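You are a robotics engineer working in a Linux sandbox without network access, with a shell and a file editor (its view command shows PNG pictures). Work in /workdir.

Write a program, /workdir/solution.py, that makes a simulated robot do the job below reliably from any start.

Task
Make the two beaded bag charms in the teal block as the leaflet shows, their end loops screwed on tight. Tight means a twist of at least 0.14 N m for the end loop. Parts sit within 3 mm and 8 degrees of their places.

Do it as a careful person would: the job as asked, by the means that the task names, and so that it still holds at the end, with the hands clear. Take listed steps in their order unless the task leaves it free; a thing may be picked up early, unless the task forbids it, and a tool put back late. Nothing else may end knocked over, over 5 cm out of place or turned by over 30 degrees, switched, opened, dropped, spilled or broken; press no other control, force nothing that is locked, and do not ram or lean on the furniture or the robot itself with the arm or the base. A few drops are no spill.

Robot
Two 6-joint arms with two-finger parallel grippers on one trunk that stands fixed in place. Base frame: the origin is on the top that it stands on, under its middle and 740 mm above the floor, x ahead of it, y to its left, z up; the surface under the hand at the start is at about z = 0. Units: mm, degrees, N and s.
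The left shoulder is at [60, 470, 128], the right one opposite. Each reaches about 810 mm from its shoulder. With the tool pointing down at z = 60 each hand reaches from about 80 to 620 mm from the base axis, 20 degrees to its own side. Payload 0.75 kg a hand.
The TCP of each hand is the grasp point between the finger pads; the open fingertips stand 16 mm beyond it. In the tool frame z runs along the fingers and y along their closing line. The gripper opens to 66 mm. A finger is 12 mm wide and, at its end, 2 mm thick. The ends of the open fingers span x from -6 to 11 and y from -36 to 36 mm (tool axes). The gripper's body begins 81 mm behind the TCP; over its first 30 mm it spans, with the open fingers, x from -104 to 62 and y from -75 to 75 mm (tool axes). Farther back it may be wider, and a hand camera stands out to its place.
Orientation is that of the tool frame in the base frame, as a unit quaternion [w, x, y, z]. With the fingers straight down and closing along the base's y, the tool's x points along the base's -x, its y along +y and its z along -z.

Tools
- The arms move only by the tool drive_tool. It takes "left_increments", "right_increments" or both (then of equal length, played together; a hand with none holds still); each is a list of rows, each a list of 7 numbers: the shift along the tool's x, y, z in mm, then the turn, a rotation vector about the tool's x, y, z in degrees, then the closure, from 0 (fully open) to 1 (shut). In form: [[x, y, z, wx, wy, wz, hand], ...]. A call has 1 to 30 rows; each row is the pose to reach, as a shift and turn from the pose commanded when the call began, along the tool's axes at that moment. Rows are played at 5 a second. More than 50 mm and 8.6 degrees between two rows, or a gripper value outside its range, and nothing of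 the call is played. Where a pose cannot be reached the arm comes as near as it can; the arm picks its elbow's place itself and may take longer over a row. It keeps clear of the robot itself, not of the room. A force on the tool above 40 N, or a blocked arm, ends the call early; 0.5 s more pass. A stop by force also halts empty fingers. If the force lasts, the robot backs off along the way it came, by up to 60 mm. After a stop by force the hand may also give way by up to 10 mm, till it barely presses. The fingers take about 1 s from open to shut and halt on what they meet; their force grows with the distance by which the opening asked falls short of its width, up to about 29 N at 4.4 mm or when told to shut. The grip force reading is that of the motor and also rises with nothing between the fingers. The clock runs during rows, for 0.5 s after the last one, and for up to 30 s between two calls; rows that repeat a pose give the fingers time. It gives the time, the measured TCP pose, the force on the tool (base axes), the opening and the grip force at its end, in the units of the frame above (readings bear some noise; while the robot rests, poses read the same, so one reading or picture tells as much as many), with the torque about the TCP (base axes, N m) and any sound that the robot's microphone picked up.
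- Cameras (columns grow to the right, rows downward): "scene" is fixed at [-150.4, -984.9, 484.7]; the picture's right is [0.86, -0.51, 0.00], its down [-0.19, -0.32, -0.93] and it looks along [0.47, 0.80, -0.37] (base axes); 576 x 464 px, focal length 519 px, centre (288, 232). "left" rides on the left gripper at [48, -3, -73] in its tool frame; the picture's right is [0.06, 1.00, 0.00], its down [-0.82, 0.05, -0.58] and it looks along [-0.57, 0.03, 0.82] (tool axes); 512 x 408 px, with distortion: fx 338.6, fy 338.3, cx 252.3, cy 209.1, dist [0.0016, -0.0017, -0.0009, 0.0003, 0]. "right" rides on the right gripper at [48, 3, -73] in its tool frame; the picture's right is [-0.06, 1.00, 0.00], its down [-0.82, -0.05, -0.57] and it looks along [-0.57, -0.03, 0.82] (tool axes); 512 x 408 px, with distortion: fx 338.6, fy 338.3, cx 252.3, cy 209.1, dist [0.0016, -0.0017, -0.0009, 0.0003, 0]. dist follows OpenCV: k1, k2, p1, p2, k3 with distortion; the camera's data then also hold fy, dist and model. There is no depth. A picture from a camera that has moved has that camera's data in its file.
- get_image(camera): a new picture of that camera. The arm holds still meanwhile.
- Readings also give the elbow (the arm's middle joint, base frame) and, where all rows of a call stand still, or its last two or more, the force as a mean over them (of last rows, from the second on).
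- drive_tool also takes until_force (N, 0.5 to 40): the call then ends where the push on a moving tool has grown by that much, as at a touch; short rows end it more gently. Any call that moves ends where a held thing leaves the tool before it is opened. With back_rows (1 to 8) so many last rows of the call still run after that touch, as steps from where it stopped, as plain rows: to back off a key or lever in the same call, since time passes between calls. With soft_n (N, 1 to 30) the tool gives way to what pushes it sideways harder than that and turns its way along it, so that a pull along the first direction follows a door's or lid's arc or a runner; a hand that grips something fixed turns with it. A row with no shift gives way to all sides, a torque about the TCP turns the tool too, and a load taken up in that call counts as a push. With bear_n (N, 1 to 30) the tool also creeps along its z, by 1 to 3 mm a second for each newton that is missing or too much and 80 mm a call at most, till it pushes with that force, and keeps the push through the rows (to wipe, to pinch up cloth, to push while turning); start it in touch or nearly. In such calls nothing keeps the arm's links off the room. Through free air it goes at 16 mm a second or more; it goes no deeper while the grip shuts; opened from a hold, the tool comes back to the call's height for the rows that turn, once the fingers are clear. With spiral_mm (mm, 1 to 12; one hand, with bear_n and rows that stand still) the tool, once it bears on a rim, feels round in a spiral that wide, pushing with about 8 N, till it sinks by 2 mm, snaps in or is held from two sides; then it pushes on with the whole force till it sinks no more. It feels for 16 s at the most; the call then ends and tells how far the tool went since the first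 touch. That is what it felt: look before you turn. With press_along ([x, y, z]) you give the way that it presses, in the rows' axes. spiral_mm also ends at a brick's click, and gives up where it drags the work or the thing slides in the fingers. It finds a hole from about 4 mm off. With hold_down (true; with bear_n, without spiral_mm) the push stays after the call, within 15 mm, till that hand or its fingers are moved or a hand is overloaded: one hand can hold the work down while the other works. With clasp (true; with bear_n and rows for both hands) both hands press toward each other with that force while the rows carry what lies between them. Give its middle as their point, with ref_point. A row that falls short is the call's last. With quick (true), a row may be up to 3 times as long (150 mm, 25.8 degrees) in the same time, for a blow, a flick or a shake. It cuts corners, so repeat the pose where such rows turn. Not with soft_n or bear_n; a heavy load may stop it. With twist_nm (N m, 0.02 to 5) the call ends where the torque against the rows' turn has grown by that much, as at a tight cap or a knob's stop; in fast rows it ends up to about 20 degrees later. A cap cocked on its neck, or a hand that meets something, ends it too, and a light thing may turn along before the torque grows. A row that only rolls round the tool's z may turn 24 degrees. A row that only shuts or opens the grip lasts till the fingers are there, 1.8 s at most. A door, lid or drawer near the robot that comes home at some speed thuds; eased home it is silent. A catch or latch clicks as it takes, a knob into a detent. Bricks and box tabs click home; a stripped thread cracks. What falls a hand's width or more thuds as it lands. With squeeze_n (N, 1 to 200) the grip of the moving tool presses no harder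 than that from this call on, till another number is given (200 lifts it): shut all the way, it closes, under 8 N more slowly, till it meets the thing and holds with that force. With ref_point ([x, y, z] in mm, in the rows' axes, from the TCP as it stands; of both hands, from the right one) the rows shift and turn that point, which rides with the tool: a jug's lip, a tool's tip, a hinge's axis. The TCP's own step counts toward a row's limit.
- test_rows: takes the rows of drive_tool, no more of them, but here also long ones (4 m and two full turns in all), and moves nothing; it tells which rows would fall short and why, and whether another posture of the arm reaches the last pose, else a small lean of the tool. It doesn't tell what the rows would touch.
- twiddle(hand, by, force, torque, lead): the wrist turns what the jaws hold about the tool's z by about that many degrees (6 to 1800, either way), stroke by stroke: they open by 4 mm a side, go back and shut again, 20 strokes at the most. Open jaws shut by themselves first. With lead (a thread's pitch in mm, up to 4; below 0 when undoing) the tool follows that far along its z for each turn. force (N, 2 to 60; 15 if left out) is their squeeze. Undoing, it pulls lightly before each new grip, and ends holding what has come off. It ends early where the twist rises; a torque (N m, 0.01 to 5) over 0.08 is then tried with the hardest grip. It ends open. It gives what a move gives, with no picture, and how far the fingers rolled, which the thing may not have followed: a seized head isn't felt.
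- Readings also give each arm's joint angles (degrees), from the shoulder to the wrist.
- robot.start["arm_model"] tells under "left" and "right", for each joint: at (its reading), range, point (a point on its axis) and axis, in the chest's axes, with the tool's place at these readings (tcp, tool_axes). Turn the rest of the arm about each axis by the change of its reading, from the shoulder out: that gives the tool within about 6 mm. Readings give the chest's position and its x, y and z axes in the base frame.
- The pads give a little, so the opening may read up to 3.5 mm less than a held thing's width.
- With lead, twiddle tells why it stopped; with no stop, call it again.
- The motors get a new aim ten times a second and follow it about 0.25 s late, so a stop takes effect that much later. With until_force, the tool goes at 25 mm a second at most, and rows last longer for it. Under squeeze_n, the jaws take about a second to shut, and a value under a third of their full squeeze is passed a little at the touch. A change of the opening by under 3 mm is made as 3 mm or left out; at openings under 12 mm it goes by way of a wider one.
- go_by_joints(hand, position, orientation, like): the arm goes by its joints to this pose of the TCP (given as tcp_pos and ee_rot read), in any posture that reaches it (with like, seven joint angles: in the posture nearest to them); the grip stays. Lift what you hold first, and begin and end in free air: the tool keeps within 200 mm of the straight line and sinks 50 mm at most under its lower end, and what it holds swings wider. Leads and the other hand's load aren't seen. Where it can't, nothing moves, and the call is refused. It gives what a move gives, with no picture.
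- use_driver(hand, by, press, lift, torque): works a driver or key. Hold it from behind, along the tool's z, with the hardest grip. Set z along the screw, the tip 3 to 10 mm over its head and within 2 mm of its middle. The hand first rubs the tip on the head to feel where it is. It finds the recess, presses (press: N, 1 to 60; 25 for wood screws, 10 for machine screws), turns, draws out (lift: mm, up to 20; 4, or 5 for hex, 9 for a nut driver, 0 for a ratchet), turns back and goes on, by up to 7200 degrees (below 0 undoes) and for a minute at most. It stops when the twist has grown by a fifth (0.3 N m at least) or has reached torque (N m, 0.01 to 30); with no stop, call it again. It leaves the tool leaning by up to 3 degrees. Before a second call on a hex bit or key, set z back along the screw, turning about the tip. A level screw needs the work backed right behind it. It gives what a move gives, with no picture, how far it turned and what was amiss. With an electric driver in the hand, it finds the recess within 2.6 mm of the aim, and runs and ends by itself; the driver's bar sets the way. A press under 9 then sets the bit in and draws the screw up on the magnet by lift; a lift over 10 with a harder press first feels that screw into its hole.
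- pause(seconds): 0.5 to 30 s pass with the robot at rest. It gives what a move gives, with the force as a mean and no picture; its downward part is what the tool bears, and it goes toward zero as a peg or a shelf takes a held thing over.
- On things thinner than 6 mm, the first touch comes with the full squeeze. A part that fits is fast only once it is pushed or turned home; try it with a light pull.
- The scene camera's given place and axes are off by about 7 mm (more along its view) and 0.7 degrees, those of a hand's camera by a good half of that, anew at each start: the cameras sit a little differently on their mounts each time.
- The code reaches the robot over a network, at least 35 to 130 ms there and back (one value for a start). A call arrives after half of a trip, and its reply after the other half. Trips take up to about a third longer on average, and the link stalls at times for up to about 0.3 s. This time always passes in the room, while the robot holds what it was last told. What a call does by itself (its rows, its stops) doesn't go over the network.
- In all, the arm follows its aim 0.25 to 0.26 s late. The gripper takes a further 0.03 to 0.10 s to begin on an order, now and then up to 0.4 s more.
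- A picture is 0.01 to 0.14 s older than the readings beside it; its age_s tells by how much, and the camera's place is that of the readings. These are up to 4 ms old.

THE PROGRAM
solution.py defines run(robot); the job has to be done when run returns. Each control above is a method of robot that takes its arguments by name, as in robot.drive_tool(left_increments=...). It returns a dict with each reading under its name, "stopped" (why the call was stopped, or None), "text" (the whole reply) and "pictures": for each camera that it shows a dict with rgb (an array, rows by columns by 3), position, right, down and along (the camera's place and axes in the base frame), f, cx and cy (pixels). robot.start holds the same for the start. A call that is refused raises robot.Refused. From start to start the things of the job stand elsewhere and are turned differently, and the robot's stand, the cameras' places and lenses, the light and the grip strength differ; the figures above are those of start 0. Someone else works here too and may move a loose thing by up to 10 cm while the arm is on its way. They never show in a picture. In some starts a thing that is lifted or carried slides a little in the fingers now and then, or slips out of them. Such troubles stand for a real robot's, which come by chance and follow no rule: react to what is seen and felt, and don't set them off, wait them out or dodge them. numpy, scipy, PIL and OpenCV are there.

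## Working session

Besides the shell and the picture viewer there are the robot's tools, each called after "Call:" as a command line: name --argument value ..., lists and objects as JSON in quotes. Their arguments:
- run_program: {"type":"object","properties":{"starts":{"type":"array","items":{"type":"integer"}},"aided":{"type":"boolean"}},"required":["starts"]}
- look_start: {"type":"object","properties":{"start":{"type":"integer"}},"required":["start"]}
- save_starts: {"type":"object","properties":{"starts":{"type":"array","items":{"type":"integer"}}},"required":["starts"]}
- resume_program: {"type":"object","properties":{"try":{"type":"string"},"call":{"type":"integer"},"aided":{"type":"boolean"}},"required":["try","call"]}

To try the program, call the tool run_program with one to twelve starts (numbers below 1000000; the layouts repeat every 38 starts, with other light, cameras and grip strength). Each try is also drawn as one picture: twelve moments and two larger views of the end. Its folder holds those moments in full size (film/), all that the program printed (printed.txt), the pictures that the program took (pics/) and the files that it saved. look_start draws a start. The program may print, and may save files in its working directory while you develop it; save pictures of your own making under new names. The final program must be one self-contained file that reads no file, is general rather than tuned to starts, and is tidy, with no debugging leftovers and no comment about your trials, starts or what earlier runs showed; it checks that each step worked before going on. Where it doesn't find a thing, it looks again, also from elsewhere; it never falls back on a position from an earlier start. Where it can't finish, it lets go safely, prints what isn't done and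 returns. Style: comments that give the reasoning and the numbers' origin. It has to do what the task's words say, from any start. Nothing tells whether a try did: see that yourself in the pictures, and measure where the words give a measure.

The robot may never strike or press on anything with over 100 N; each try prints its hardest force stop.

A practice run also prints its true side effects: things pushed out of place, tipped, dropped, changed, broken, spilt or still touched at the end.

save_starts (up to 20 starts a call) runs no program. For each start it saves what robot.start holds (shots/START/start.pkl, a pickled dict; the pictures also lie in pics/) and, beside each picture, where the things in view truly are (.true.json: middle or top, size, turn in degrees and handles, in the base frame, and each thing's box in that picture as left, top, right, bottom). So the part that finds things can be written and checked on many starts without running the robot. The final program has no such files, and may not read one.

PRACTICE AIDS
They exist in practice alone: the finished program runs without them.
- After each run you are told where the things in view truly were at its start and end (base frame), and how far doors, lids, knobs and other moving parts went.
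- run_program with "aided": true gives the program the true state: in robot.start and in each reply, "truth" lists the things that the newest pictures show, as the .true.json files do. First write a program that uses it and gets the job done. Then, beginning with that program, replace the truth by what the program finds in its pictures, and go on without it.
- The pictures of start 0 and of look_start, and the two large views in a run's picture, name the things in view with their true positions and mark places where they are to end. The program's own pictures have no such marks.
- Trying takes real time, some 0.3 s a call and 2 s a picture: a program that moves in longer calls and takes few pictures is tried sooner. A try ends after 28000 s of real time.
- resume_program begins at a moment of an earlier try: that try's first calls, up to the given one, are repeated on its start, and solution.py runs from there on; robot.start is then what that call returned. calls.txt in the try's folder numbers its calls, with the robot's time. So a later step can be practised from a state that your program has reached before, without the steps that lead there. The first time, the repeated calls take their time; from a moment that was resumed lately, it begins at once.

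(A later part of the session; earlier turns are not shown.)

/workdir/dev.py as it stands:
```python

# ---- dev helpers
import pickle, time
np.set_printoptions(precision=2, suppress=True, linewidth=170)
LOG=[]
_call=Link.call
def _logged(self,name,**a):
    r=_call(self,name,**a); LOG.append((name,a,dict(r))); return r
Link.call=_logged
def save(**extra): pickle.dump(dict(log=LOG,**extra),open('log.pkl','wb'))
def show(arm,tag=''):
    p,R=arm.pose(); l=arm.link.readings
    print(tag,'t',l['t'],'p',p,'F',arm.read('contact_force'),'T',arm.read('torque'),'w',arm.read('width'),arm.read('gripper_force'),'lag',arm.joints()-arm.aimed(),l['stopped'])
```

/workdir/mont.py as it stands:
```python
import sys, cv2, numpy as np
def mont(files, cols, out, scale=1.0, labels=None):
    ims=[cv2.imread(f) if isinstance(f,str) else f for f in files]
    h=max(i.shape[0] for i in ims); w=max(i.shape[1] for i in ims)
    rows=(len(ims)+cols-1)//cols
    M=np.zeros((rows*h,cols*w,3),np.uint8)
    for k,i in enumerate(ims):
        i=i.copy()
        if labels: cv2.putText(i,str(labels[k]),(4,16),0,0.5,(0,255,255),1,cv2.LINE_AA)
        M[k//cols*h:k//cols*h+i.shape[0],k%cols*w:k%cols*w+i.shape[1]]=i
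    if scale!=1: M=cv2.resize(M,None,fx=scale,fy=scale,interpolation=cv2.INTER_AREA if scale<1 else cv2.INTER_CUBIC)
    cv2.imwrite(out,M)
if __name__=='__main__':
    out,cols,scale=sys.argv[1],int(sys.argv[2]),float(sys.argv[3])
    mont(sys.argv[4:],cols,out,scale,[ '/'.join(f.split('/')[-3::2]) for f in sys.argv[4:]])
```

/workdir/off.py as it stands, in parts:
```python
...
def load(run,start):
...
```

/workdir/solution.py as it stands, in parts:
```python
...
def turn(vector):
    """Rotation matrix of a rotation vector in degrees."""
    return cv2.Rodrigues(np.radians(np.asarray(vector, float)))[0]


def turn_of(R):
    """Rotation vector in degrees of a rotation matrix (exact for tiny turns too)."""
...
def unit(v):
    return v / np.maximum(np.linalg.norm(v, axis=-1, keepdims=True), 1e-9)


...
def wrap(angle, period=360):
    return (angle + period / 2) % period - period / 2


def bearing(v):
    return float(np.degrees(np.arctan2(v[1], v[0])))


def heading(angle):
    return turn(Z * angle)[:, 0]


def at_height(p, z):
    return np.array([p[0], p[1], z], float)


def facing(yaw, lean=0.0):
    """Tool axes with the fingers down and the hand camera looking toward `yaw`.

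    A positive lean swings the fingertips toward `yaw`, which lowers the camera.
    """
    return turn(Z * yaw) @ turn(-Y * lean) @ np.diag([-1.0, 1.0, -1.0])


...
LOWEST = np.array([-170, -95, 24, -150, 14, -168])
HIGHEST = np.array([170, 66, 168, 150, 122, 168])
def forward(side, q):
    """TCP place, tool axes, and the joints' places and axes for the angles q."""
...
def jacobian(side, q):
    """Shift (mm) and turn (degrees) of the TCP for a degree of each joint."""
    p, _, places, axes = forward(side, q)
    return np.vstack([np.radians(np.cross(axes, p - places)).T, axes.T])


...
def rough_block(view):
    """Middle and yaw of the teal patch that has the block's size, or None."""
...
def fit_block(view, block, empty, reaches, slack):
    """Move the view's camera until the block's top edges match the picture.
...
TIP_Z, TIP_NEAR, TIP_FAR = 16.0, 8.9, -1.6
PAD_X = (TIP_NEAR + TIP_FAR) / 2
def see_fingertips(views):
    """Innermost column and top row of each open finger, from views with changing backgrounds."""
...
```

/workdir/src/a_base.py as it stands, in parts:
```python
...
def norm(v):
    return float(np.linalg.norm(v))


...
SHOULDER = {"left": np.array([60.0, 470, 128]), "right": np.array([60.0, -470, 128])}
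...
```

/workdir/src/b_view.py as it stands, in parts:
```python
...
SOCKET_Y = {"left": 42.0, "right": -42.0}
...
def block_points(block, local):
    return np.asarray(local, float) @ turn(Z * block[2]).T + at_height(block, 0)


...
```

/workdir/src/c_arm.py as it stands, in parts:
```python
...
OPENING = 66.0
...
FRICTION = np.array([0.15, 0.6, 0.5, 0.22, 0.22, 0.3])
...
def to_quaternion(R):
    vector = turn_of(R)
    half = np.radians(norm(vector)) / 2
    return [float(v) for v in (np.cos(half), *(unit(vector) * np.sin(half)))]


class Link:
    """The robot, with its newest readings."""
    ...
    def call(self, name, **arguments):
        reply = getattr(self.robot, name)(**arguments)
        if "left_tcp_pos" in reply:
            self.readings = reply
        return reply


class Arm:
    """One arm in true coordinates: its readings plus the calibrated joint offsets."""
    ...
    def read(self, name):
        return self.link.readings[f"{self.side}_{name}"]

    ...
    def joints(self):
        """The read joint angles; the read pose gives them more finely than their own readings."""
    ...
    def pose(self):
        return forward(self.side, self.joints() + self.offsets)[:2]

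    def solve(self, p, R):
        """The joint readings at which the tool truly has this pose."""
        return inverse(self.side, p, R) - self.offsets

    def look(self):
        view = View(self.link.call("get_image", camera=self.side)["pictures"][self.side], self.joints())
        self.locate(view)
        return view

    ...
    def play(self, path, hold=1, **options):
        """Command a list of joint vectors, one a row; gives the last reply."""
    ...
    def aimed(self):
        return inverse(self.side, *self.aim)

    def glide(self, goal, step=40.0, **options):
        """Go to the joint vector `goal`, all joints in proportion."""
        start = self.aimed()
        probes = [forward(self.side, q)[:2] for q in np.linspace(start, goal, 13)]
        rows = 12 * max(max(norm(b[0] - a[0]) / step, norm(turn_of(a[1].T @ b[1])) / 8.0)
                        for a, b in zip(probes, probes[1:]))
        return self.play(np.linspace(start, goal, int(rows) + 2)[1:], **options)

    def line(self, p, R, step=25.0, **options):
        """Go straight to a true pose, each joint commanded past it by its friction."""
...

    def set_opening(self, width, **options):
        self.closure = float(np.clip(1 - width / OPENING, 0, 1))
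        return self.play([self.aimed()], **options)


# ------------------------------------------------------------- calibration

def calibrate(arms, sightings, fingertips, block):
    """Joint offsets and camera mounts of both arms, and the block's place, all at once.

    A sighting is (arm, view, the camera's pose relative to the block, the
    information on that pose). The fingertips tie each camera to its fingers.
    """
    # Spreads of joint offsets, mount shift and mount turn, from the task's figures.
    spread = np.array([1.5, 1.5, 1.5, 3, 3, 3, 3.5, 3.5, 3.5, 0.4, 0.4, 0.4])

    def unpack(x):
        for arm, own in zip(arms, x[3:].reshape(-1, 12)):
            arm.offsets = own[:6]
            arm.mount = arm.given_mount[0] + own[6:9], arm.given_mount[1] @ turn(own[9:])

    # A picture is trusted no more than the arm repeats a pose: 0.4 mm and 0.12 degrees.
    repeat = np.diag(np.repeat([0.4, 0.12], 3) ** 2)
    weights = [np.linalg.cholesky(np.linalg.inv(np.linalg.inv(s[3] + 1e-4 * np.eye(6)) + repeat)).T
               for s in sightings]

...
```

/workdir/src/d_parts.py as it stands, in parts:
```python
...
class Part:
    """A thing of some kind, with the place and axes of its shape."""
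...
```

View /workdir/start0/pics/000_scene.png

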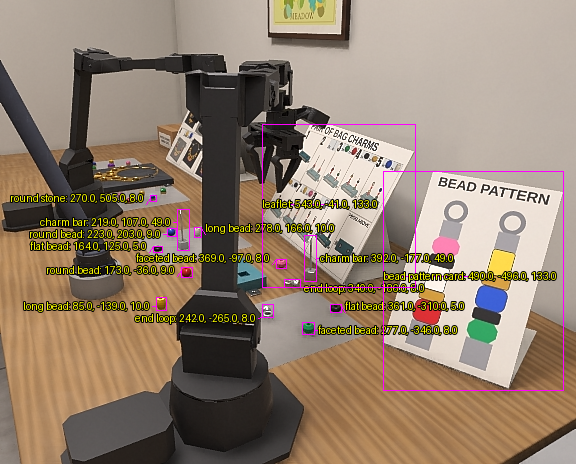

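```bash
cd /workdir && cat shots/0/pics/*scene*.true.json | head -c 3500; ls runs/007_start0 runs/007_start0/pics; cat runs/007_start0/printed.txt | head -80
```

```text
{"time_s": 0.0, "things": [{"name": "charm bar", "centre": [219.0, 107.0, 49.0], "size": [20.0, 20.0, 99.0], "yaw": -88.0, "tilt": 0, "foot_top_z": [0.0, 99.0], "box": [177, 209, 189, 250]}, {"name": "round bead", "centre": [173.0, -36.0, 9.0], "size": [22.0, 22.0, 18.0], "yaw": -100.0, "tilt": 0, "foot_top_z": [0.0, 18.0], "box": [181, 267, 192, 277]}, {"name": "long bead", "centre": [278.0, 166.0, 10.0], "size": [17.0, 17.0, 20.0], "yaw": -123.0, "tilt": 0, "foot_top_z": [0.0, 20.0], "box": [194, 227, 201, 237]}, {"name": "flat bead", "centre": [361.0, -310.0, 5.0], "size": [21.0, 21.0, 9.0], "yaw": -46.0, "tilt": 0, "foot_top_z": [0.0, 9.0], "box": [330, 304, 341, 312]}, {"name": "faceted bead", "centre": [369.0, -97.0, 8.0], "size": [22.0, 22.0, 15.0], "yaw": -19.0, "tilt": 0, "foot_top_z": [0.0, 15.0], "box": [276, 259, 286, 268]}, {"name": "charm bar", "centre": [392.0, -177.0, 49.0], "size": [20.0, 20.0, 99.0], "yaw": -47.0, "tilt": 0, "foot_top_z": [0.0, 99.0], "box": [304, 235, 316, 281]}, {"name": "faceted bead", "centre": [277.0, -346.0, 8.0], "size": [22.0, 22.0, 15.0], "yaw": 76.0, "tilt": 0, "foot_top_z": [0.0, 15.0], "box": [302, 322, 314, 334]}, {"name": "flat bead", "centre": [164.0, 125.0, 5.0], "size": [21.0, 21.0, 9.0], "yaw": -96.0, "tilt": 0, "foot_top_z": [0.0, 9.0], "box": [153, 246, 162, 252]}, {"name": "round bead", "centre": [223.0, 203.0, 9.0], "size": [22.0, 22.0, 18.0], "yaw": -134.0, "tilt": 0, "foot_top_z": [0.0, 18.0], "box": [167, 228, 176, 236]}, {"name": "long bead", "centre": [85.0, -139.0, 10.0], "size": [17.0, 17.0, 20.0], "yaw": -104.0, "tilt": 0, "foot_top_z": [0.0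, 20.0], "box": [156, 297, 166, 310]}, {"name": "end loop", "centre": [340.0, -186.0, 8.0], "size": [19.0, 16.0, 32.0], "yaw": -139.0, "tilt": 90, "foot_top_z": [0.0, 16.0], "box": [284, 279, 300, 287]}, {"name": "end loop", "centre": [242.0, -265.0, 8.0], "size": [19.0, 16.0, 32.0], "yaw": -22.0, "tilt": 90, "foot_top_z": [0.0, 16.0], "box": [262, 304, 273, 317]}, {"name": "leaflet", "centre": [543.0, -41.0, 133.0], "size": [420.0, 193.0, 265.0], "yaw": -95.0, "tilt": 0, "foot_top_z": [0.0, 265.0], "box": [262, 124, 415, 287]}, {"name": "bead pattern card", "centre": [490.0, -496.0, 133.0], "size": [200.0, 193.0, 265.0], "yaw": -66.0, "tilt": 0, "foot_top_z": [0.0, 265.0], "box": [383, 171, 563, 390]}, {"name": "round stone", "centre": [270.0, 505.0, 8.0], "size": [17.0, 17.0, 16.0], "yaw": -90.0, "tilt": 0, "foot_top_z": [0.0, 16.0], "box": [150, 195, 156, 201]}]}runs/007_start0:
calls.txt
film
film.png
log.pkl
pics
printed.txt
solution.py

runs/007_start0/pics:
000_left.json
000_left.png
000_right.json
000_right.png
000_scene.json
000_scene.png
008_left.json
008_left.png
010_left.json
010_left.png
012_left.json
012_left.png
016_right.json
016_right.png
019_right.json
019_right.png
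021_right.json
021_right.png
023_right.json
023_right.png
026_right.json
026_right.png
028_right.json
028_right.png
068_right.json
068_right.png
070_right.json
070_right.png
088_left.json
088_left.png
090_left.json
090_left.png
095_right.json
095_right.png
099_right.json
099_right.png
rough [274.94 -65.73   4.89]
[274.94 -65.73   4.89] True
[-67.15  46.02  11.23   0.   122.76  12.85] False
[-71.39  13.23  76.6    3.03  75.47 -11.77] True
[271.02 -64.25   3.92] True
[-65.42  55.13  11.23 -10.25 117.46 -69.85] False
[ -73.07   50.32   11.23    0.    118.45 -113.07] False
[-73.16  47.13  28.28   4.57 102.29 -62.1 ] True
[267.83 -73.07   4.37] True
rough [270.   -90.02  -0.14]
[270.   -90.02  -0.14] True
[ 58.61   4.19  77.93   0.    97.87 -21.39] True
[267.17 -95.01   0.05] True
[ 62.11 -14.64 109.3   -0.58  70.35   2.23] True
[270.   -90.02  -0.14] True
[57.68 18.38 72.69  8.46 94.27 57.92] True
[267.91 -90.46   0.65] True
[ 67.89  19.75  57.89   0.   102.36 107.89] True
[273.19 -90.36  -0.02] True
[67.38  9.05 90.4  -4.31 77.88 58.19] True
[266.8  -86.94   1.08] True
[267.77 -92.25  -0.79] [[ 0.5   0.33 -0.63 -2.01 -2.02  5.53 -2.6   0.26  0.17  0.11 -0.05  0.18]
 [-1.69 -0.18 -0.25  2.02  0.28 -1.03  2.52 -4.09 -3.16 -0.01 -0.07  0.32]] [ 1.42  3.17 -8.9  -1.72 -2.55 -3.39 -0.41 -0.72  1.6   0.25  0.24  0.87 -0.32 -1.25  0.76  1.45  1.06  1.33 -0.79 -0.2  -0.75 -0.54  0.94  0.65 -0.1  -1.66  0.05 -0.7
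 -0.39 -0.42  0.54 -0.42  0.33 -0.87  0.29 -0.76  0.57 -0.18  0.44  0.98 -1.03 -0.66  1.36  0.07  0.41 -0.33 -1.18 -0.11  0.32  0.76 -1.05  0.33  0.76 -0.35  0.08 -0.09
 -0.04  0.04  0.01 -0.3   0.33  0.13]
up [ 0.36 -0.62 -0.64]
0 0 [-0.71 -1.18 -0.84] [ 0.04 -0.04  0.22 -0.09  0.08 -0.18] [ 0.19 -0.64 -0.28 -0.31  0.3   0.12]
0 1 [-0.37 -0.19 -0.32] [-0.01 -0.07  0.17  0.08 -0.13  0.46] [ 0.14 -0.39  0.67 -0.14  0.09  0.16]
0 2 [ 0.88 -1.03 -1.57] [-0.02  0.32 -0.14 -0.35  0.32 -0.28] [-0.06 -0.27  0.36 -0.13  0.1   0.02]
0 3 [-0.19 -0.29 -1.54] [ 0.04  0.29 -0.1  -0.09  0.24  0.19] [-0.11  0.89 -0.6  -0.31  0.46 -0.11]
up [-0.5  -0.95 -1.12]
1 0 [-0.35 -0.66 -0.64] [-0.    0.04  0.08 -0.    0.1  -0.1 ] [ 0.08 -0.56 -0.42 -0.22  0.32  0.2 ]
1 1 [ 0.58  0.21 -0.25] [-0.01  0.08 -0.07 -0.09 -0.04  0.28] [-0.04  0.37  0.43 -0.11  0.18 -0.02]
1 2 [-0.46 -1.06 -1.55] [ 0.02  0.06  0.23 -0.09  0.01  0.07] [-0.08  0.66 -0.27 -0.31 -0.21  0.37]
1 3 [ 0.05 -0.28 -0.25] [ 0.02  0.06 -0.03 -0.09  0.1   0.06] [ 0.17  0.54  0.47 -0.31  0.16  0.36]
up [-0.54 -0.62 -2.14]
2 0 [ 0.01  0.04 -1.37] [ 0.05  0.25 -0.07 -0.09  0.09  0.47] [ 0.2  -0.35 -0.57 -0.31  0.31  0.17]
2 1 [-0.08 -0.04 -1.66] [ 0.01  0.19  0.07 -0.02 -0.08 -0.06] [ 0.16  0.79 -0.43 -0.24  0.14  0.24]
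2 2 [-0.2  -0.24 -0.86] [ 0.01  0.21 -0.11 -0.01  0.25  0.3 ] [ 0.13  0.81  0.39 -0.13  0.03 -0.  ]
2 3 [ 0.1  -0.06 -0.67] [ 0.03  0.2  -0.14 -0.09  0.2  -0.03] [ 0.13  0.8  -0.64 -0.19  0.42  0.27]
up [-0.52  1.05 -2.03]
3 0 [0.1  0.23 0.04] [ 0.05  0.29 -0.4  -0.1   0.51  0.31] [ 0.2  -0.31 -0.9  -0.32  0.73  0.01]
3 1 [ 0.32  0.33 -0.94] [-0.    0.23 -0.13 -0.02  0.05  0.24] [ 0.15  0.83 -0.63 -0.24  0.27  0.54]
3 2 [ 0.21  0.23 -0.95] [ 0.    0.3  -0.22 -0.02  0.22 -0.09] [-0.03  0.9  -0.72 -0.17  0.44  0.21]
3 3 [ 0.22  0.14 -0.94] [-0.01  0.19 -0.07 -0.02  0.04  0.14] [ 0.    0.79 -0.57 -0.17  0.26 -0.16]
up [-0.04  0.87 -1.35]
4 0 [-1.24 -1.11 -1.59] [ 0.12 -0.05  0.38 -0.1  -0.09  0.55] [ 0.27 -0.65 -0.12 -0.32  0.13  0.25]
4 1 [-0.83 -0.33 -0.18] [ 0.13  0.03 -0.   -0.1   0.21  0.08] [ 0.28 -0.35  0.5  -0.32 -0.01  0.38]
4 2 [-0.62 -0.03 -0.07] [ 0.08  0.04 -0.03 -0.02  0.15  0.12] [ 0.23  0.25 -0.04 -0.24  0.37  0.42]
4 3 [-0.21  0.25  0.22] [ 0.1   0.05 -0.11 -0.1   0.12  0.05] [ 0.25  0.33 -0.38 -0.26  0.34  0.35]
up [-1.53 -0.78 -1.53]
5 0 [-1.18 -0.1  -1.05] [ 0.18  0.18 -0.04 -0.1   0.26  0.12] [ 0.33 -0.42 -0.54 -0.32  0.48  0.42]
5 1 [-0.54  0.87 -1.55] [ 0.18  0.21  0.02 -0.1  -0.15  0.12] [ 0.33  0.81 -0.32 -0.32  0.07  0.42]
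5 2 [-0.65  0.58 -1.15] [ 0.17  0.14  0.04 -0.1  -0.1   0.11] [ 0.32  0.74  0.16 -0.32 -0.32  0.41]
5 3 [-1.29 -0.39 -0.64] [ 0.14  0.06  0.05 -0.02  0.22  0.05] [ 0.29  0.66  0.38 -0.24 -0.    0.35]
cam [ 47.2    3.75 -72.41] [ 265.7 -131.6  127. ]
cam [ 47.11   3.63 -72.4 ] [ 265.8 -131.4  127.4]
every row is in reach
above t 82.3 p [ 199.74 -320.63   39.73] F [1.2, 0.2, 4.1] T [-0.1, 0.15, -0.05] w 66.1 0.0 lag [ 0.3  -0.7  -0.35 -0.08  0.14  0.63] None
touch t 84.4 p [ 198.95 -320.39   17.37] F [-1.7, -0.6, 3.9] T [-0.14, -0.12, 0.0] w 66.1 0.0 lag [ 0.27 -4.38 -1.62 -0.19  5.14  1.14] stopped in row 8 (right hand): the force on the tool changed by as much as was asked; the commanded pose now lies on the row's line, as far along as the tool got
t: 84.4
left_tcp_pos: [269.5, 402.6, 310.3]
left_ee_rot: [0.0, 0.171, 0.985, -0.004]
left_contact_force: [0.7, 0.0, -1.3]
left_torque: [0.02, -0.02, 0.01]
left_width: 66.1
left_gripper_force: 0.1
left_joint angles: [17.3, -24.2, 0.0, 97.9, 0.6, 106.2, -2.3]
left_elbow: [-5.1, 490.2, 426.2]
right_tcp_pos: [197.4, -320.4, 15.9]
right_ee_rot: [0.008, -0.012, 1.0, -0.009]
right_contact_force: [-1.7, -0.6, 3.9]
right_torque: [-0.14, -0.12, 0.0]
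right_width: 66.1
right_gripper_force: 0.0
right_joint angles: [48.8, -11.6, 0.0, 148.3, -2.0, 43.5, 48.8]
right_elbow: [59.0, -472.0, 433.8]
right joints allow a turn about the tool's z of: [120.0, -220.0]
chest position: [-0.1, -0.1, 128.1]
chest axes: [[1.0, 0.0, 0.0], [0.0, 1.0, -0.0001], [0.0, 0.0001, 1.0]]
```

```bash
cd /workdir && cat > a9.py <<'EOF'
exec(open('off.py').read())
L=pickle.load(open('tmp/LAY.pkl','rb'))
print(type(L), (list(L.items())[0] if isinstance(L,dict) else L[0]).__repr__()[:800])
EOF
python3 a9.py
```

```text
<class 'dict'> (0, (None, [{'name': 'charm bar', 'centre': [219.0, 107.0, 49.0], 'size': [20.0, 20.0, 99.0], 'yaw': -88.0, 'tilt': 0, 'foot_top_z': [0.0, 99.0]}, {'name': 'round bead', 'centre': [173.0, -36.0, 9.0], 'size': [22.0, 22.0, 18.0], 'yaw': -100.0, 'tilt': 0, 'foot_top_z': [0.0, 18.0]}, {'name': 'long bead', 'centre': [278.0, 166.0, 10.0], 'size': [17.0, 17.0, 20.0], 'yaw': -123.0, 'tilt': 0, 'foot_top_z': [0.0, 20.0]}, {'name': 'flat bead', 'centre': [361.0, -310.0, 5.0], 'size': [21.0, 21.0, 9.0], 'yaw': -46.0, 'tilt': 0, 'foot_top_z': [0.0, 9.0], 'box': [56, 113, 82, 137]}, {'name': 'faceted bead', 'centre': [369.0, -97.0, 8.0], 'size': [22.0, 22.0, 15.0], 'yaw': -19.0, 'tilt': 0, 'foot_top_z': [0.0, 15.0], 'box': [301, 106, 328, 133]}, {'name': 'charm bar', 'centre': [392.0, -177.0, 49.0], 
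```

```bash
cd /workdir && cat > a9.py <<'EOF'
exec(open('off.py').read())
L=pickle.load(open('tmp/LAY.pkl','rb'))
for k,(b,T) in L.items():
    if k>37: continue
    if b is None: print(k,None); continue
    d=[[norm((block_points(b,[0,SOCKET_Y[s],0])-SHOULDER[a])[:2]) for a in('left','right')] for s in('left','right')]
    bars=[t['centre'][:2] for t in T if t['name']=='charm bar']; loops=[t['centre'][:2]+[t['yaw']] for t in T if t['name']=='end loop']
    print(k,np.round(b),'Lsock',np.round(d[0]),'Rsock',np.round(d[1]),'best',np.round(np.min(d,1)),len(T),bars,loops)
EOF
python3 a9.py
```

```text
0 None
1 [298. -46.   0.] Lsock [531. 523.] Rsock [607. 450.] best [523. 450.] 14 [[387.0, 151.0], [341.0, -176.0]] [[244.0, 104.0, 60.0], [379.0, -293.0, 149.0]]
2 [310. -36.   0.] Lsock [527. 538.] Rsock [602. 465.] best [527. 465.] 16 [[380.0, 0.0], [409.0, -148.0]] [[371.0, 210.0, 119.0], [157.0, -219.0, 177.0]]
3 [ 245. -102.    0.] Lsock [561. 449.] Rsock [641. 375.] best [449. 375.] 15 [[188.0, -48.0], [406.0, -196.0]] [[386.0, 127.0, -143.0], [168.0, -201.0, 85.0]]
4 [327. -49.   0.] Lsock [546. 534.] Rsock [621. 464.] best [534. 464.] 13 [[278.0, 152.0], [293.0, -223.0]] [[181.0, 188.0, 12.0], [455.0, -131.0, 46.0]]
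5 [353.  -2.   0.] Lsock [520. 588.] Rsock [592. 517.] best [520. 517.] 16 [[480.0, 148.0], [303.0, -188.0]] [[142.0, 47.0, 1.0], [119.0, -226.0, 39.0]]
6 [250. -84.  -0.] Lsock [546. 468.] Rsock [626. 393.] best [468. 393.] 16 [[195.0, 28.0], [331.0, -213.0]] [[141.0, -65.0, 152.0], [293.0, -339.0, -3.0]]
7 [208.  58.   0.] Lsock [398. 589.] Rsock [478. 508.] best [398. 478.] 16 [[288.0, 94.0], [147.0, -57.0]] [[278.0, 161.0, 161.0], [162.0, -140.0, -76.0]]
8 [317. -31.  -0.] Lsock [526. 545.] Rsock [601. 473.] best [526. 473.] 15 [[442.0, 17.0], [420.0, -184.0]] [[298.0, 138.0, -16.0], [372.0, -203.0, 132.0]]
9 [201.   1.  -0.] Lsock [450. 532.] Rsock [530. 452.] best [450. 452.] 16 [[159.0, 112.0], [255.0, -163.0]] [[191.0, 159.0, -113.0], [138.0, -187.0, 81.0]]
10 [211. -34.  -0.] Lsock [486. 501.] Rsock [566. 422.] best [486. 422.] 15 [[160.0, 127.0], [242.0, -219.0]] [[313.0, 88.0, 108.0]]
11 [260.  57.   2.] Lsock [421. 603.] Rsock [498. 525.] best [421. 498.] 16 [[350.0, 247.0], [328.0, -112.0]] [[175.0, 140.0, 174.0], [107.0, 10.0, -57.0]]
12 [263.  56.  -0.] Lsock [424. 603.] Rsock [499. 525.] best [424. 499.] 16 [[259.0, 227.0], [364.0, -46.0]] [[346.0, 200.0, 104.0], [185.0, -128.0, 175.0]]
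13 [221. -53.  -0.] Lsock [507. 486.] Rsock [588. 408.] best [486. 408.] 16 [[296.0, 83.0], [261.0, -205.0]] [[276.0, 192.0, 63.0], [221.0, -254.0, -105.0]]
14 [205.  55.  -1.] Lsock [401. 585.] Rsock [479. 504.] best [401. 479.] 16 [[152.0, 170.0], [184.0, -91.0]] [[224.0, 297.0, 170.0], [88.0, -268.0, 67.0]]
15 [202.  63.   2.] Lsock [391. 592.] Rsock [471. 511.] best [391. 471.] 16 [[364.0, 185.0], [255.0, -125.0]] [[156.0, 294.0, -177.0], [172.0, -80.0, -92.0]]
16 [293. -31.   0.] Lsock [515. 534.] Rsock [591. 460.] best [515. 460.] 16 [[421.0, -4.0], [267.0, -198.0]] [[379.0, 178.0, -101.0], [307.0, -320.0, 23.0]]
17 [250. -44.  -0.] Lsock [509. 505.] Rsock [587. 428.] best [505. 428.] 16 [[206.0, 129.0], [247.0, -164.0]] [[92.0, -78.0, -83.0], [345.0, -282.0, -8.0]]
18 [219.  14.  -1.] Lsock [444. 549.] Rsock [523. 469.] best [444. 469.] 16 [[224.0, 146.0], [327.0, -29.0]] [[209.0, 265.0, -156.0], [261.0, -150.0, -38.0]]
19 [201. -23.   0.] Lsock [473. 509.] Rsock [553. 429.] best [473. 429.] 14 [[338.0, 94.0], [234.0, -169.0]] [[40.0, 180.0, -121.0], [183.0, -272.0, -20.0]]
20 [103.  69.   1.] Lsock [362. 582.] Rsock [446. 498.] best [362. 446.] 16 [[196.0, 126.0], [44.0, -138.0]] [[187.0, 268.0, 51.0], [87.0, -209.0, -15.0]]
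21 [272. -49.  -0.] Lsock [523. 509.] Rsock [600. 434.] best [509. 434.] 16 [[189.0, 89.0], [394.0, -208.0]] [[310.0, 103.0, -25.0], [378.0, -103.0, -95.0]]
22 [247. -58.  -0.] Lsock [520. 491.] Rsock [599. 415.] best [491. 415.] 16 [[260.0, 173.0]] [[30.0, 292.0, -37.0], [325.0, -75.0, 15.0]]
23 [ 300. -153.    0.] Lsock [629. 431.] Rsock [707. 365.] best [431. 365.] 16 [[382.0, -12.0], [289.0, -326.0]] [[293.0, 224.0, 3.0], [352.0, -364.0, -106.0]]
24 [227. -23.  -0.] Lsock [481. 517.] Rsock [561. 438.] best [481. 438.] 15 [[350.0, -4.0]] [[14.0, 190.0, 148.0], [225.0, -255.0, 16.0]]
25 [252. -19.   1.] Lsock [487. 528.] Rsock [565. 452.] best [487. 452.] 15 [[217.0, 148.0], [331.0, -222.0]] [[210.0, 243.0, -13.0], [185.0, -197.0, -12.0]]
26 [271.   7.  -0.] Lsock [471. 560.] Rsock [547. 483.] best [471. 483.] 16 [[413.0, 114.0], [198.0, -121.0]] [[307.0, 313.0, 175.0], [209.0, -163.0, -61.0]]
27 [379. -80.  -1.] Lsock [601. 537.] Rsock [672. 471.] best [537. 471.] 16 [[499.0, 64.0], [358.0, -217.0]] [[165.0, 170.0, 67.0], [431.0, -171.0, 126.0]]
28 [261. -83.   1.] Lsock [549. 473.] Rsock [628. 399.] best [473. 399.] 16 [[392.0, -61.0], [300.0, -238.0]] [[195.0, 221.0, -51.0], [372.0, -177.0, 163.0]]
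29 [199. -38.   0.] Lsock [486. 494.] Rsock [568. 414.] best [486. 414.] 16 [[286.0, 48.0], [161.0, -251.0]] [[332.0, 194.0, 121.0], [324.0, -163.0, -101.0]]
30 [248. -81.   0.] Lsock [542. 470.] Rsock [622. 395.] best [470. 395.] 15 [[192.0, 35.0], [293.0, -262.0]] [[80.0, 173.0, -162.0], [154.0, -184.0, 103.0]]
31 [360. -98.  -1.] Lsock [606. 512.] Rsock [680. 445.] best [512. 445.] 16 [[472.0, -45.0], [392.0, -237.0]] [[209.0, -71.0, 177.0], [267.0, -409.0, 129.0]]
32 [372. -79.  -1.] Lsock [596. 534.] Rsock [668. 467.] best [534. 467.] 16 [[330.0, 130.0], [340.0, -240.0]] [[319.0, 240.0, 130.0], [219.0, -390.0, 163.0]]
33 [309. -35.   0.] Lsock [526. 538.] Rsock [601. 466.] best [526. 466.] 16 [[427.0, 46.0], [315.0, -207.0]] [[179.0, 46.0, 71.0], [283.0, -254.0, 78.0]]
34 [263.   0.  -0.] Lsock [474. 551.] Rsock [551. 474.] best [474. 474.] 16 [[243.0, 182.0], [262.0, -157.0]] [[363.0, 201.0, 108.0], [221.0, -242.0, 180.0]]
35 None
36 [214.  14.   0.] Lsock [442. 548.] Rsock [522. 468.] best [442. 468.] 16 [[337.0, 57.0], [294.0, -49.0]] [[140.0, 241.0, 127.0], [191.0, -155.0, -172.0]]
37 [249. -74.  -0.] Lsock [536. 478.] Rsock [615. 402.] best [478. 402.] 16 [[383.0, 59.0], [272.0, -286.0]] [[173.0, 284.0, 86.0], [315.0, 70.0, 23.0]]
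```

```bash
cd /workdir && python3 mont.py tmp/m.png 3 1 runs/007_start0/pics/{000_left,000_right,008_left,016_right,023_right,088_left}.png
```

```text
(no output)
```

View /workdir/tmp/m.png

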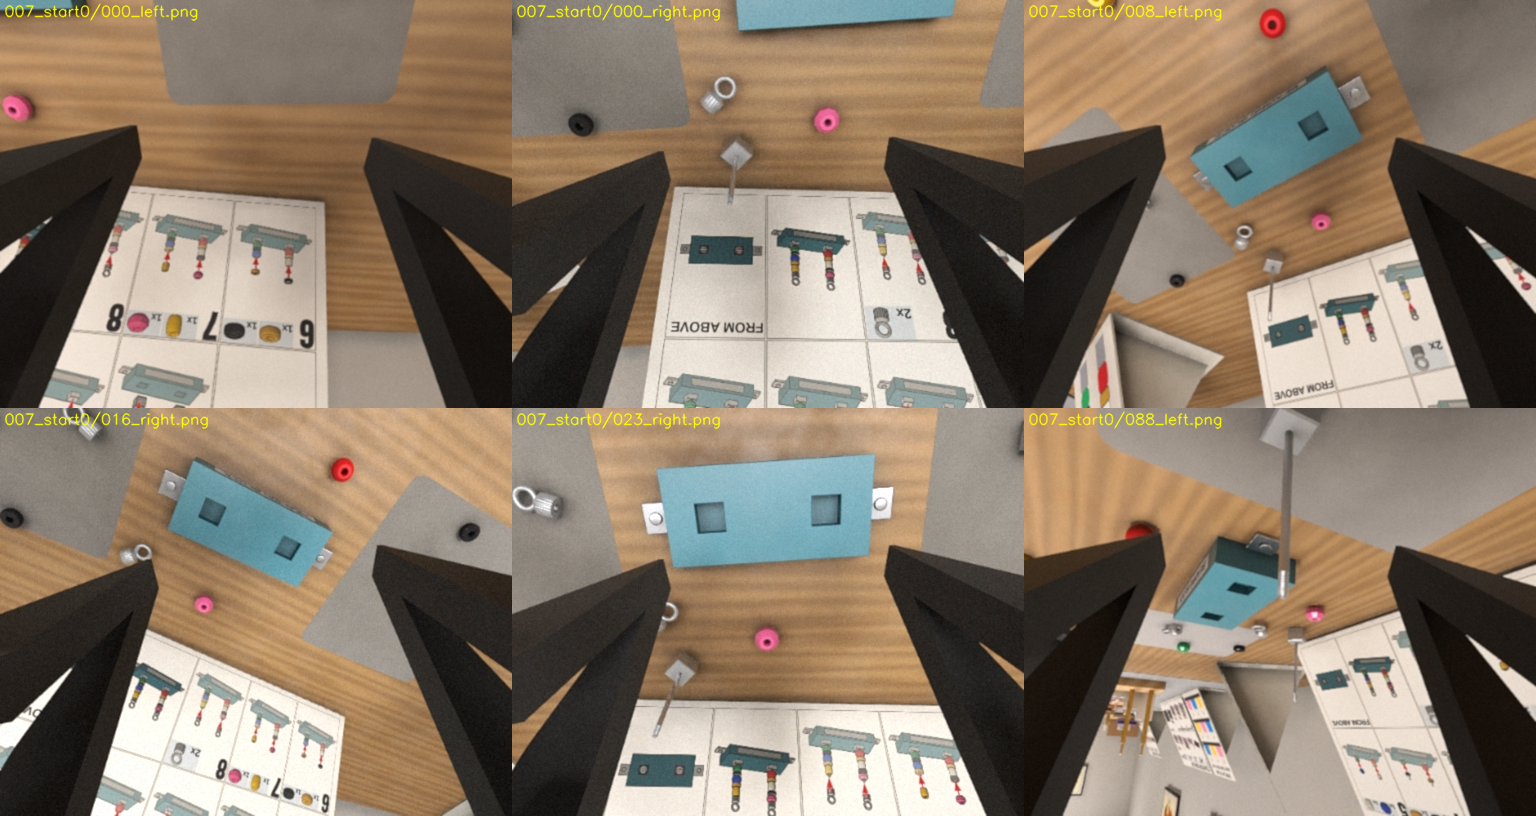

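```bash
cd /workdir && python3 - <<'EOF'
s=open('src/c_arm.py').read()
old=s[s.index("    def set_opening(self"):s.index("# ------------------------------------------------------------- calibration")]
new='''    def set_opening(self, width, **options):
        self.closure = float(np.clip(1 - width / OPENING, 0, 1))
        return self.play([self.aimed()], **options)

    def anchor(self, q=None):
        """Make the commanded pose known again: rows are relative, a move by joints is absolute."""
        self.aim = p, R = forward(self.side, self.joints() if q is None else q)[:2]
        self.link.call("go_by_joints", hand=self.side, position=p.tolist(), orientation=to_quaternion(R),
                       like=self.read("joint angles"))

    def settle(self, p, within=0.3, tries=5):
        """Take out the sideways error with the two wrist joints, which stick the least."""
        for _ in range(tries):
            q = self.joints()
            error = (p - self.pose()[0])[:2]
            if norm(error) < within:
                break
            step = np.zeros(6)
            step[3:5] = np.linalg.solve(jacobian(self.side, q + self.offsets)[:2, 3:5], error)
            self.play([q + step + np.clip(8 * step, -FRICTION, FRICTION)], hold=0)
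            print('   settle', error, step[3:5], self.joints() - q)
        return norm((p - self.pose()[0])[:2])


'''
open('src/c_arm.py','w').write(s.replace(old,new))
EOF
cat > common.py <<'EOF'
def reachable(q): return np.all(q>LOWEST) and np.all(q<HIGHEST)
def aim_cam(arm,target,yaw,lean,dist,row=110):
    R=facing(yaw,lean); C=R@arm.mount[1]; ray=unit(C@np.array([0,(row-209)/338,1]))
    return target-ray*dist-R@arm.mount[0],R
def park(arm):
    s=np.sign(SHOULDER[arm.side][1]); arm.glide(arm.solve(np.array([270,s*400,310.]),facing(-s*20)))
def setup(link):
    arms=[Arm(link,'left'),Arm(link,'right')]
    for a in arms:
        p,R=a.pose(); a.line(at_height(p,300),R); park(a); a.anchor()
    S=[];FT=[]
    for arm in arms:
        s=np.sign(SHOULDER[arm.side][1]); vs=[]
        arm.glide(arm.solve(*aim_cam(arm,np.array([260,-90,24.]),-s*30,0,340)),hold=2); v=arm.look(); vs.append(v); b=rough_block(v); print('rough',b)
        for k,(yaw,lean,dist) in enumerate([(None,0,0),(-80,0,330),(-60,15,300),(0,-10,250),(40,0,320),(-10,5,230),(-90,5,200),(-130,0,200)]):
            if yaw is not None:
                q=arm.solve(*aim_cam(arm,at_height(b,24),s*yaw,lean,dist))
                if not reachable(q): continue
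                arm.glide(q,hold=2); v=arm.look(); vs.append(v)
            bb=rough_block(v)
            if bb is None: bb=b
            inf=fit_block(v,bb,['left','right'],(20,12,8,4,2,2),(15,5)); print(bb,inf is not None)
            if inf is not None:
                Rz=turn(Z*bb[2]); S.append((arm,v,(Rz.T@(v.place-at_height(bb,0)),Rz.T@v.axes),inf))
        FT.append((vs[0],see_fingertips(vs),arm.read('width')))
        p,R=arm.pose(); arm.line(at_height(p,max(p[2],220)),R); park(arm)
    b,fit=calibrate(arms,S,FT,b); print(b,fit.x[3:].reshape(2,12))
    print('CAL=',repr((b.round(3).tolist(),fit.x[3:].round(3).tolist())))
    return arms,b
def go(arm,p,R,z=190):
    q,A=arm.pose()
    if q[2]<z-5: arm.line(at_height(q,z),A)
    g=arm.solve(at_height(p,max(z,p[2])),R); assert reachable(g),g
    arm.glide(g); arm.line(p,R,hold=2)
EOF
cat > e4.py <<'EOF'
def run(robot):
    link=Link(robot); arms,b=setup(link); L,arm=arms
    try:
        bar=Part('bar',[392+6,-177-3,9],turn(Z*-47))
        R=facing(133)
        go(arm,at_height(bar.place,125)-R[:,0]*PAD_X+heading(133)*-10,R); v=arm.look()
        print('fit',bar.fit(v,(16,10,6,3,2),np.array([10,10,1,.3,.3,5])),bar.place,turn_of(bar.axes))
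        yaw=133+wrap(bearing(bar.axes[:,0])-133,90); R=facing(yaw)
        g=at_height(bar.place,12+TIP_Z)-R[:,0]*PAD_X
        arm.closure=1-40/66
        arm.line(at_height(g,120),R); arm.line(at_height(g,50),R,hold=2); v=arm.look()
        print('fit',bar.fit(v,(10,6,3,2),np.array([3,3,1,.3,.3,3])),bar.place,turn_of(bar.axes))
        yaw=133+wrap(bearing(bar.axes[:,0])-133,90); R=facing(yaw)
        g=at_height(bar.place,12+TIP_Z)-R[:,0]*PAD_X
        arm.line(g,R,step=10); show(arm,'down'); print(arm.settle(g)); arm.look()
        arm.set_opening(0); show(arm,'grip'); p,R=arm.pose(); own=Part('bar',R.T@(bar.place-p),R.T@bar.axes); print(own.place)
        arm.look()
        arm.line(at_height(g,170),R); show(arm,'up')
        s=block_points(b,[0,-42,24]); R=facing(90+b[2])
        go(arm,s+Z*(45+28)-R[:,0]*PAD_X,R); v=arm.look(); p,A=v.tool
        bar=Part('bar',p+A@own.place,A@own.axes)
        print('fit',bar.fit(v,(8,6,3,2),np.array([2,2,2,3,3,3]),A)); print('own',A.T@(bar.place-p),turn_of(A.T@bar.axes@own.axes.T))
        own=Part('bar',A.T@(bar.place-p),A.T@bar.axes)
        P0,A0=v.place,v.axes
        print(fit_block(v,b,['left','right'],(12,8,4,2,2),(3,0.5)) is not None, v.place-P0,turn_of(v.axes@A0.T))
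        T=A0@v.axes.T; s=P0+T@(s-v.place); print('socket',s)
        g=s+Z*(9+4)-R@own.place
        arm.line(g,R,step=10); print(arm.settle(g)); show(arm,'over'); arm.look()
        r=arm.line(g-Z*10,R,step=4); show(arm,'in'); arm.look()
        if arm.pose()[0][2]>g[2]-7:
            r=link.call('drive_tool',right_increments=[[0,0,0,0,0,0,1]]*3,bear_n=5,spiral_mm=4); print(r['text']); show(arm,'spiral'); arm.look()
        link.call('drive_tool',right_increments=[[0,0,0,0,0,0,1-34/66]]*2); show(arm,'open'); arm.look()
        link.call('drive_tool',right_increments=[[0,0,-20*k,0,0,0,1-34/66] for k in range(1,7)]); show(arm,'up'); arm.look()
    finally:
        save(cal=[(a.offsets,a.mount) for a in arms],block=b)
EOF
cat > build.sh <<'EOF'
#!/bin/bash
cat src/*.py "$@" > solution.py && python3 -m py_compile solution.py
EOF
chmod +x build.sh; ./build.sh dev.py common.py e4.py
```

```text
(no output)
```

Call:
run_program --starts '[0]' --aided true

```text
start 0: the program ran to its end; ended at 105 s after 71 calls; force stops 0; side effects: none; picture: runs/008_start0/film.png
truly, at the start (base frame, mm): charm bar middle [219.0, 107.0, 49.0], turned -88.0 degrees; round bead middle [173.0, -36.0, 9.0], turned -100.0 degrees; long bead middle [278.0, 166.0, 10.0], turned -123.0 degrees; flat bead middle [361.0, -310.0, 5.0], turned -46.0 degrees; faceted bead middle [369.0, -97.0, 8.0], turned -19.0 degrees; charm bar middle [392.0, -177.0, 49.0], turned -47.0 degrees; faceted bead middle [277.0, -346.0, 8.0], turned 76.0 degrees; flat bead middle [164.0, 125.0, 5.0], turned -96.0 degrees; round bead middle [223.0, 203.0, 9.0], turned -134.0 degrees; long bead middle [85.0, -139.0, 10.0], turned -104.0 degrees; end loop middle [340.0, -186.0,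 8.0], turned -139.0 degrees; end loop middle [242.0, -265.0, 8.0], turned -22.0 degrees; leaflet middle [543.0, -41.0, 133.0], turned -95.0 degrees; bead pattern card middle [490.0, -496.0, 133.0], turned -66.0 degrees; round stone middle [270.0, 505.0, 8.0], turned -90.0 degrees
truly, at the end (base frame, mm): charm bar middle [219.0, 107.0, 49.0], turned -88.0 degrees; round bead middle [173.0, -36.0, 9.0], turned -100.0 degrees; flat bead middle [96.0, -314.0, 5.0], turned 107.0 degrees; long bead middle [278.0, 166.0, 10.0], turned -123.0 degrees; flat bead middle [361.0, -310.0, 5.0], turned -46.0 degrees; faceted bead middle [369.0, -97.0, 8.0], turned -19.0 degrees; charm bar middle [260.0, -132.0, 63.0], turned -90.0 degrees; faceted bead middle [277.0, -346.0, 8.0], turned 76.0 degrees; flat bead middle [164.0, 125.0, 5.0], turned -96.0 degrees; round bead middle [223.0, 203.0, 9.0], turned -134.0 degrees; flat bead middle [178.0, -278.0, 5.0], turned -102.0 degrees; long bead middle [85.0, -139.0, 10.0], turned -104.0 degrees; end loop middle [340.0, -186.0, 8.0], turned -139.0 degrees; end loop middle [242.0, -265.0, 8.0], turned -22.0 degrees; leaflet middle [543.0, -41.0, 133.0], turned -95.0 degrees; round stone middle [270.0, 505.0, 8.0], turned -90.0 degrees
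 0.01  0.1 ]
   settle [0.05 0.54] [ 0.12 -0.11] [ 0.01  0.01 -0.02  0.01  0.01  0.1 ]
0.43940729395479106
grip t 70.2 p [ 395.81 -175.63   18.26] F [0.0, -0.2, 8.4] T [-0.05, 0.11, 0.03] w 19.1 29.2 lag [ 0.01 -0.05  0.11 -0.31 -0.08 -0.  ] None
[ 3.44  0.51 10.14]
up t 72.4 p [ 394.33 -176.59  162.31] F [-0.8, -1.6, -3.5] T [0.07, -0.13, 0.04] w 19.1 29.1 lag [-0.15  1.55  0.55  0.04  0.27 -0.26] None
fit 0.7413793103448276
own [ 2.83 -0.11  8.05] [-0.82  1.83 -0.34]
True [-0.07 -0.87 -0.29] [ 0.    0.09 -0.01]
socket [ 265.96 -132.1    24.29]
   settle [2.04 1.94] [-0.25 -0.78] [ 0.12  0.06  0.03 -0.45 -0.57  0.45]
   settle [0.69 0.72] [-0.08 -0.28] [-0.01  0.01 -0.01  0.   -0.   -0.26]
   settle [0.59 0.72] [-0.05 -0.27] [0. 0. 0. 0. 0. 0.]
   settle [0.59 0.72] [-0.05 -0.27] [ 0.01 -0.01  0.01  0.   -0.    0.01]
   settle [0.69 0.72] [-0.08 -0.28] [0. 0. 0. 0. 0. 0.]
1.0001345545578268
over t 82.9 p [ 265.21 -129.99   41.15] F [-1.0, -2.9, 9.6] T [-0.1, 0.23, 0.04] w 19.1 28.9 lag [ 0.   0.  -0.   0.3  0.5  0. ] None
in t 84.1 p [ 265.24 -130.08   41.07] F [-1.8, -4.0, 28.3] T [-0.39, 0.28, 0.16] w 19.1 29.5 lag [ 0.3  -1.26 -0.76 -0.51  1.28 -0.81] None
t: 101.1
left_tcp_pos: [271.6, 400.8, 307.0]
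left_ee_rot: [-0.008, 0.174, 0.985, 0.001]
left_contact_force: [0.4, 0.3, 0.1]
left_mean force: [0.33, -0.18, 0.09]
left_torque: [0.0, 0.01, 0.01]
left_width: 66.1
left_gripper_force: 0.1
left_joint angles: [18.1, -23.2, 0.0, 97.8, 0.1, 106.3, -2.0]
left_elbow: [0.0, 489.9, 427.1]
right_tcp_pos: [260.5, -126.3, 39.1]
right_ee_rot: [-0.013, -0.688, 0.726, -0.018]
right_contact_force: [0.8, 0.0, 7.8]
right_mean force: [-1.9, 1.1, 7.58]
right_torque: [-0.15, 0.19, 0.09]
right_width: 19.1
right_gripper_force: 29.1
right_joint angles: [60.5, 17.9, 0.0, 103.5, -1.8, 60.6, -25.5]
right_elbow: [132.7, -339.9, 395.0]
right joints allow a turn about the tool's z of: [200.0, -150.0]
the right tool went since the first touch: [-0.4, 3.2, -0.1]
chest position: [-0.1, -0.1, 128.1]
chest axes: [[1.0, 0.0, 0.0001], [0.0, 1.0, 0.0], [-0.0001, 0.0, 1.0]]
spiral t 101.1 p [ 264.86 -126.89   40.92] F [0.8, 0.0, 7.8] T [-0.15, 0.19, 0.09] w 19.1 29.1 lag [ 0.34  0.21 -3.01  0.05  3.92  3.75] None
open t 103.2 p [ 258.29 -126.34   41.24] F [-4.5, -3.4, 6.3] T [-0.02, 0.18, -0.06] w 32.8 0.1 lag [ 1.07  0.11 -2.9   0.33  4.59  4.25] None
up t 105.0 p [ 262.26 -123.08  148.17] F [1.0, 0.2, -4.0] T [0.1, -0.17, 0.01] w 33.9 0.1 lag [  0.81  -6.14 -15.66   0.27  24.02   4.19] None
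```

```bash
cd /workdir && cat runs/008_start0/printed.txt | head -48; cat runs/008_start0/calls.txt | tail -42 | cut -c1-150; ls runs/008_start0/pics/*.png | tail -9; python3 mont.py tmp/m.png 3 1 $(ls runs/008_start0/pics/*.png | tail -9)
```

```text
rough [271.79 -59.78   4.54]
[271.79 -59.78   4.54] True
[271.58 -63.61   3.74] True
[268.6  -72.37   4.22] True
[269.89 -70.69   3.89] True
[271.79 -59.78   4.54] True
rough [269.23 -89.92  -0.19]
[269.23 -89.92  -0.19] True
[266.62 -95.4    0.1 ] True
[263.95 -91.23   0.93] True
[267.88 -90.57   0.34] True
[273.13 -90.39   0.04] True
[266.51 -86.82   0.63] True
[269.23 -89.92  -0.19] True
[269.23 -89.92  -0.19] True
[266.39 -90.97  -0.95] [[ 0.42 -0.11 -0.03 -1.89 -2.2   5.44 -2.42  0.89  0.07  0.03 -0.4   0.14]
 [-1.47  0.08 -0.55  2.03  0.43 -0.63  2.74 -4.18 -3.42 -0.06 -0.02  0.34]]
CAL= ([266.394, -90.972, -0.953], [0.42, -0.112, -0.027, -1.886, -2.197, 5.445, -2.425, 0.894, 0.073, 0.033, -0.396, 0.139, -1.472, 0.083, -0.554, 2.033, 0.435, -0.627, 2.74, -4.181, -3.415, -0.059, -0.022, 0.344])
fit 0.8939393939393939 [ 397.77 -179.46    8.3 ] [ -0.14   0.03 -48.01]
fit 0.765625 [ 397.73 -178.51    8.11] [ -0.25   0.24 -48.58]
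down t 65.1 p [ 392.49 -180.18   19.53] F [1.3, 0.9, 3.2] T [-0.07, 0.18, 0.0] w 40.0 0.0 lag [-0.24  0.15  0.1  -0.03  0.23 -0.31] None
   settle [2.82 4.41] [ 0.47 -1.44] [ 0.05  0.04  0.15  0.27 -1.34  0.19]
   settle [0.88 1.1 ] [ 0.08 -0.4 ] [ 0.01 -0.02  0.05 -0.02 -0.28  0.03]
   settle [0.35 0.63] [ 0.08 -0.19] [-0.01  0.03 -0.06 -0.    0.02 -0.01]
   settle [0.15 0.53] [ 0.1  -0.13] [-0.01  0.01 -0.02  0.    0.01  0.1 ]
   settle [0.05 0.54] [ 0.12 -0.11] [ 0.01  0.01 -0.02  0.01  0.01  0.1 ]
0.43940729395479106
grip t 70.2 p [ 395.81 -175.63   18.26] F [0.0, -0.2, 8.4] T [-0.05, 0.11, 0.03] w 19.1 29.2 lag [ 0.01 -0.05  0.11 -0.31 -0.08 -0.  ] None
[ 3.44  0.51 10.14]
up t 72.4 p [ 394.33 -176.59  162.31] F [-0.8, -1.6, -3.5] T [0.07, -0.13, 0.04] w 19.1 29.1 lag [-0.15  1.55  0.55  0.04  0.27 -0.26] None
fit 0.7413793103448276
own [ 2.83 -0.11  8.05] [-0.82  1.83 -0.34]
True [-0.07 -0.87 -0.29] [ 0.    0.09 -0.01]
socket [ 265.96 -132.1    24.29]
   settle [2.04 1.94] [-0.25 -0.78] [ 0.12  0.06  0.03 -0.45 -0.57  0.45]
   settle [0.69 0.72] [-0.08 -0.28] [-0.01  0.01 -0.01  0.   -0.   -0.26]
   settle [0.59 0.72] [-0.05 -0.27] [0. 0. 0. 0. 0. 0.]
   settle [0.59 0.72] [-0.05 -0.27] [ 0.01 -0.01  0.01  0.   -0.    0.01]
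   settle [0.69 0.72] [-0.08 -0.28] [0. 0. 0. 0. 0. 0.]
1.0001345545578268
over t 82.9 p [ 265.21 -129.99   41.15] F [-1.0, -2.9, 9.6] T [-0.1, 0.23, 0.04] w 19.1 28.9 lag [ 0.   0.  -0.   0.3  0.5  0. ] None
in t 84.1 p [ 265.24 -130.08   41.07] F [-1.8, -4.0, 28.3] T [-0.39, 0.28, 0.16] w 19.1 29.5 lag [ 0.3  -1.26 -0.76 -0.51  1.28 -0.81] None
t: 101.1
left_tcp_pos: [271.6, 400.8, 307.0]
left_ee_rot: [-0.008, 0.174, 0.985, 0.001]
left_contact_force: [0.4, 0.3, 0.1]
left_mean force: [0.33, -0.18, 0.09]
left_torque: [0.0, 0.01, 0.01]
30 43.8 s get_image
31 47.0 s drive_tool
32 47.0 s get_image
33 49.3 s drive_tool
34 49.3 s get_image
35 51.0 s drive_tool
36 54.6 s drive_tool
37 59.7 s drive_tool
38 61.3 s drive_tool
39 61.3 s get_image
40 62.3 s drive_tool
41 63.9 s drive_tool
42 63.9 s get_image
43 65.1 s drive_tool
44 65.8 s drive_tool
45 66.6 s drive_tool
46 67.3 s drive_tool
47 68.1 s drive_tool
48 68.8 s drive_tool
49 68.8 s get_image
50 70.2 s drive_tool
51 70.2 s get_image
52 72.4 s drive_tool
53 73.5 s drive_tool
54 75.5 s drive_tool
55 77.2 s drive_tool
56 77.3 s get_image
57 79.1 s drive_tool
58 79.9 s drive_tool
59 80.7 s drive_tool
60 81.4 s drive_tool
61 82.2 s drive_tool
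62 82.9 s drive_tool
63 83.0 s get_image
64 84.1 s drive_tool
65 84.2 s get_image
66 101.1 s drive_tool
67 101.2 s get_image
68 103.2 s drive_tool
69 103.2 s get_image
70 105.0 s drive_tool
71 105.0 s get_image
runs/008_start0/pics/051_right.png
runs/008_start0/pics/059_right.png
runs/008_start0/pics/062_right.png
runs/008_start0/pics/068_right.png
runs/008_start0/pics/076_right.png
runs/008_start0/pics/078_right.png
runs/008_start0/pics/081_right.png
runs/008_start0/pics/083_right.png
runs/008_start0/pics/085_right.png
```

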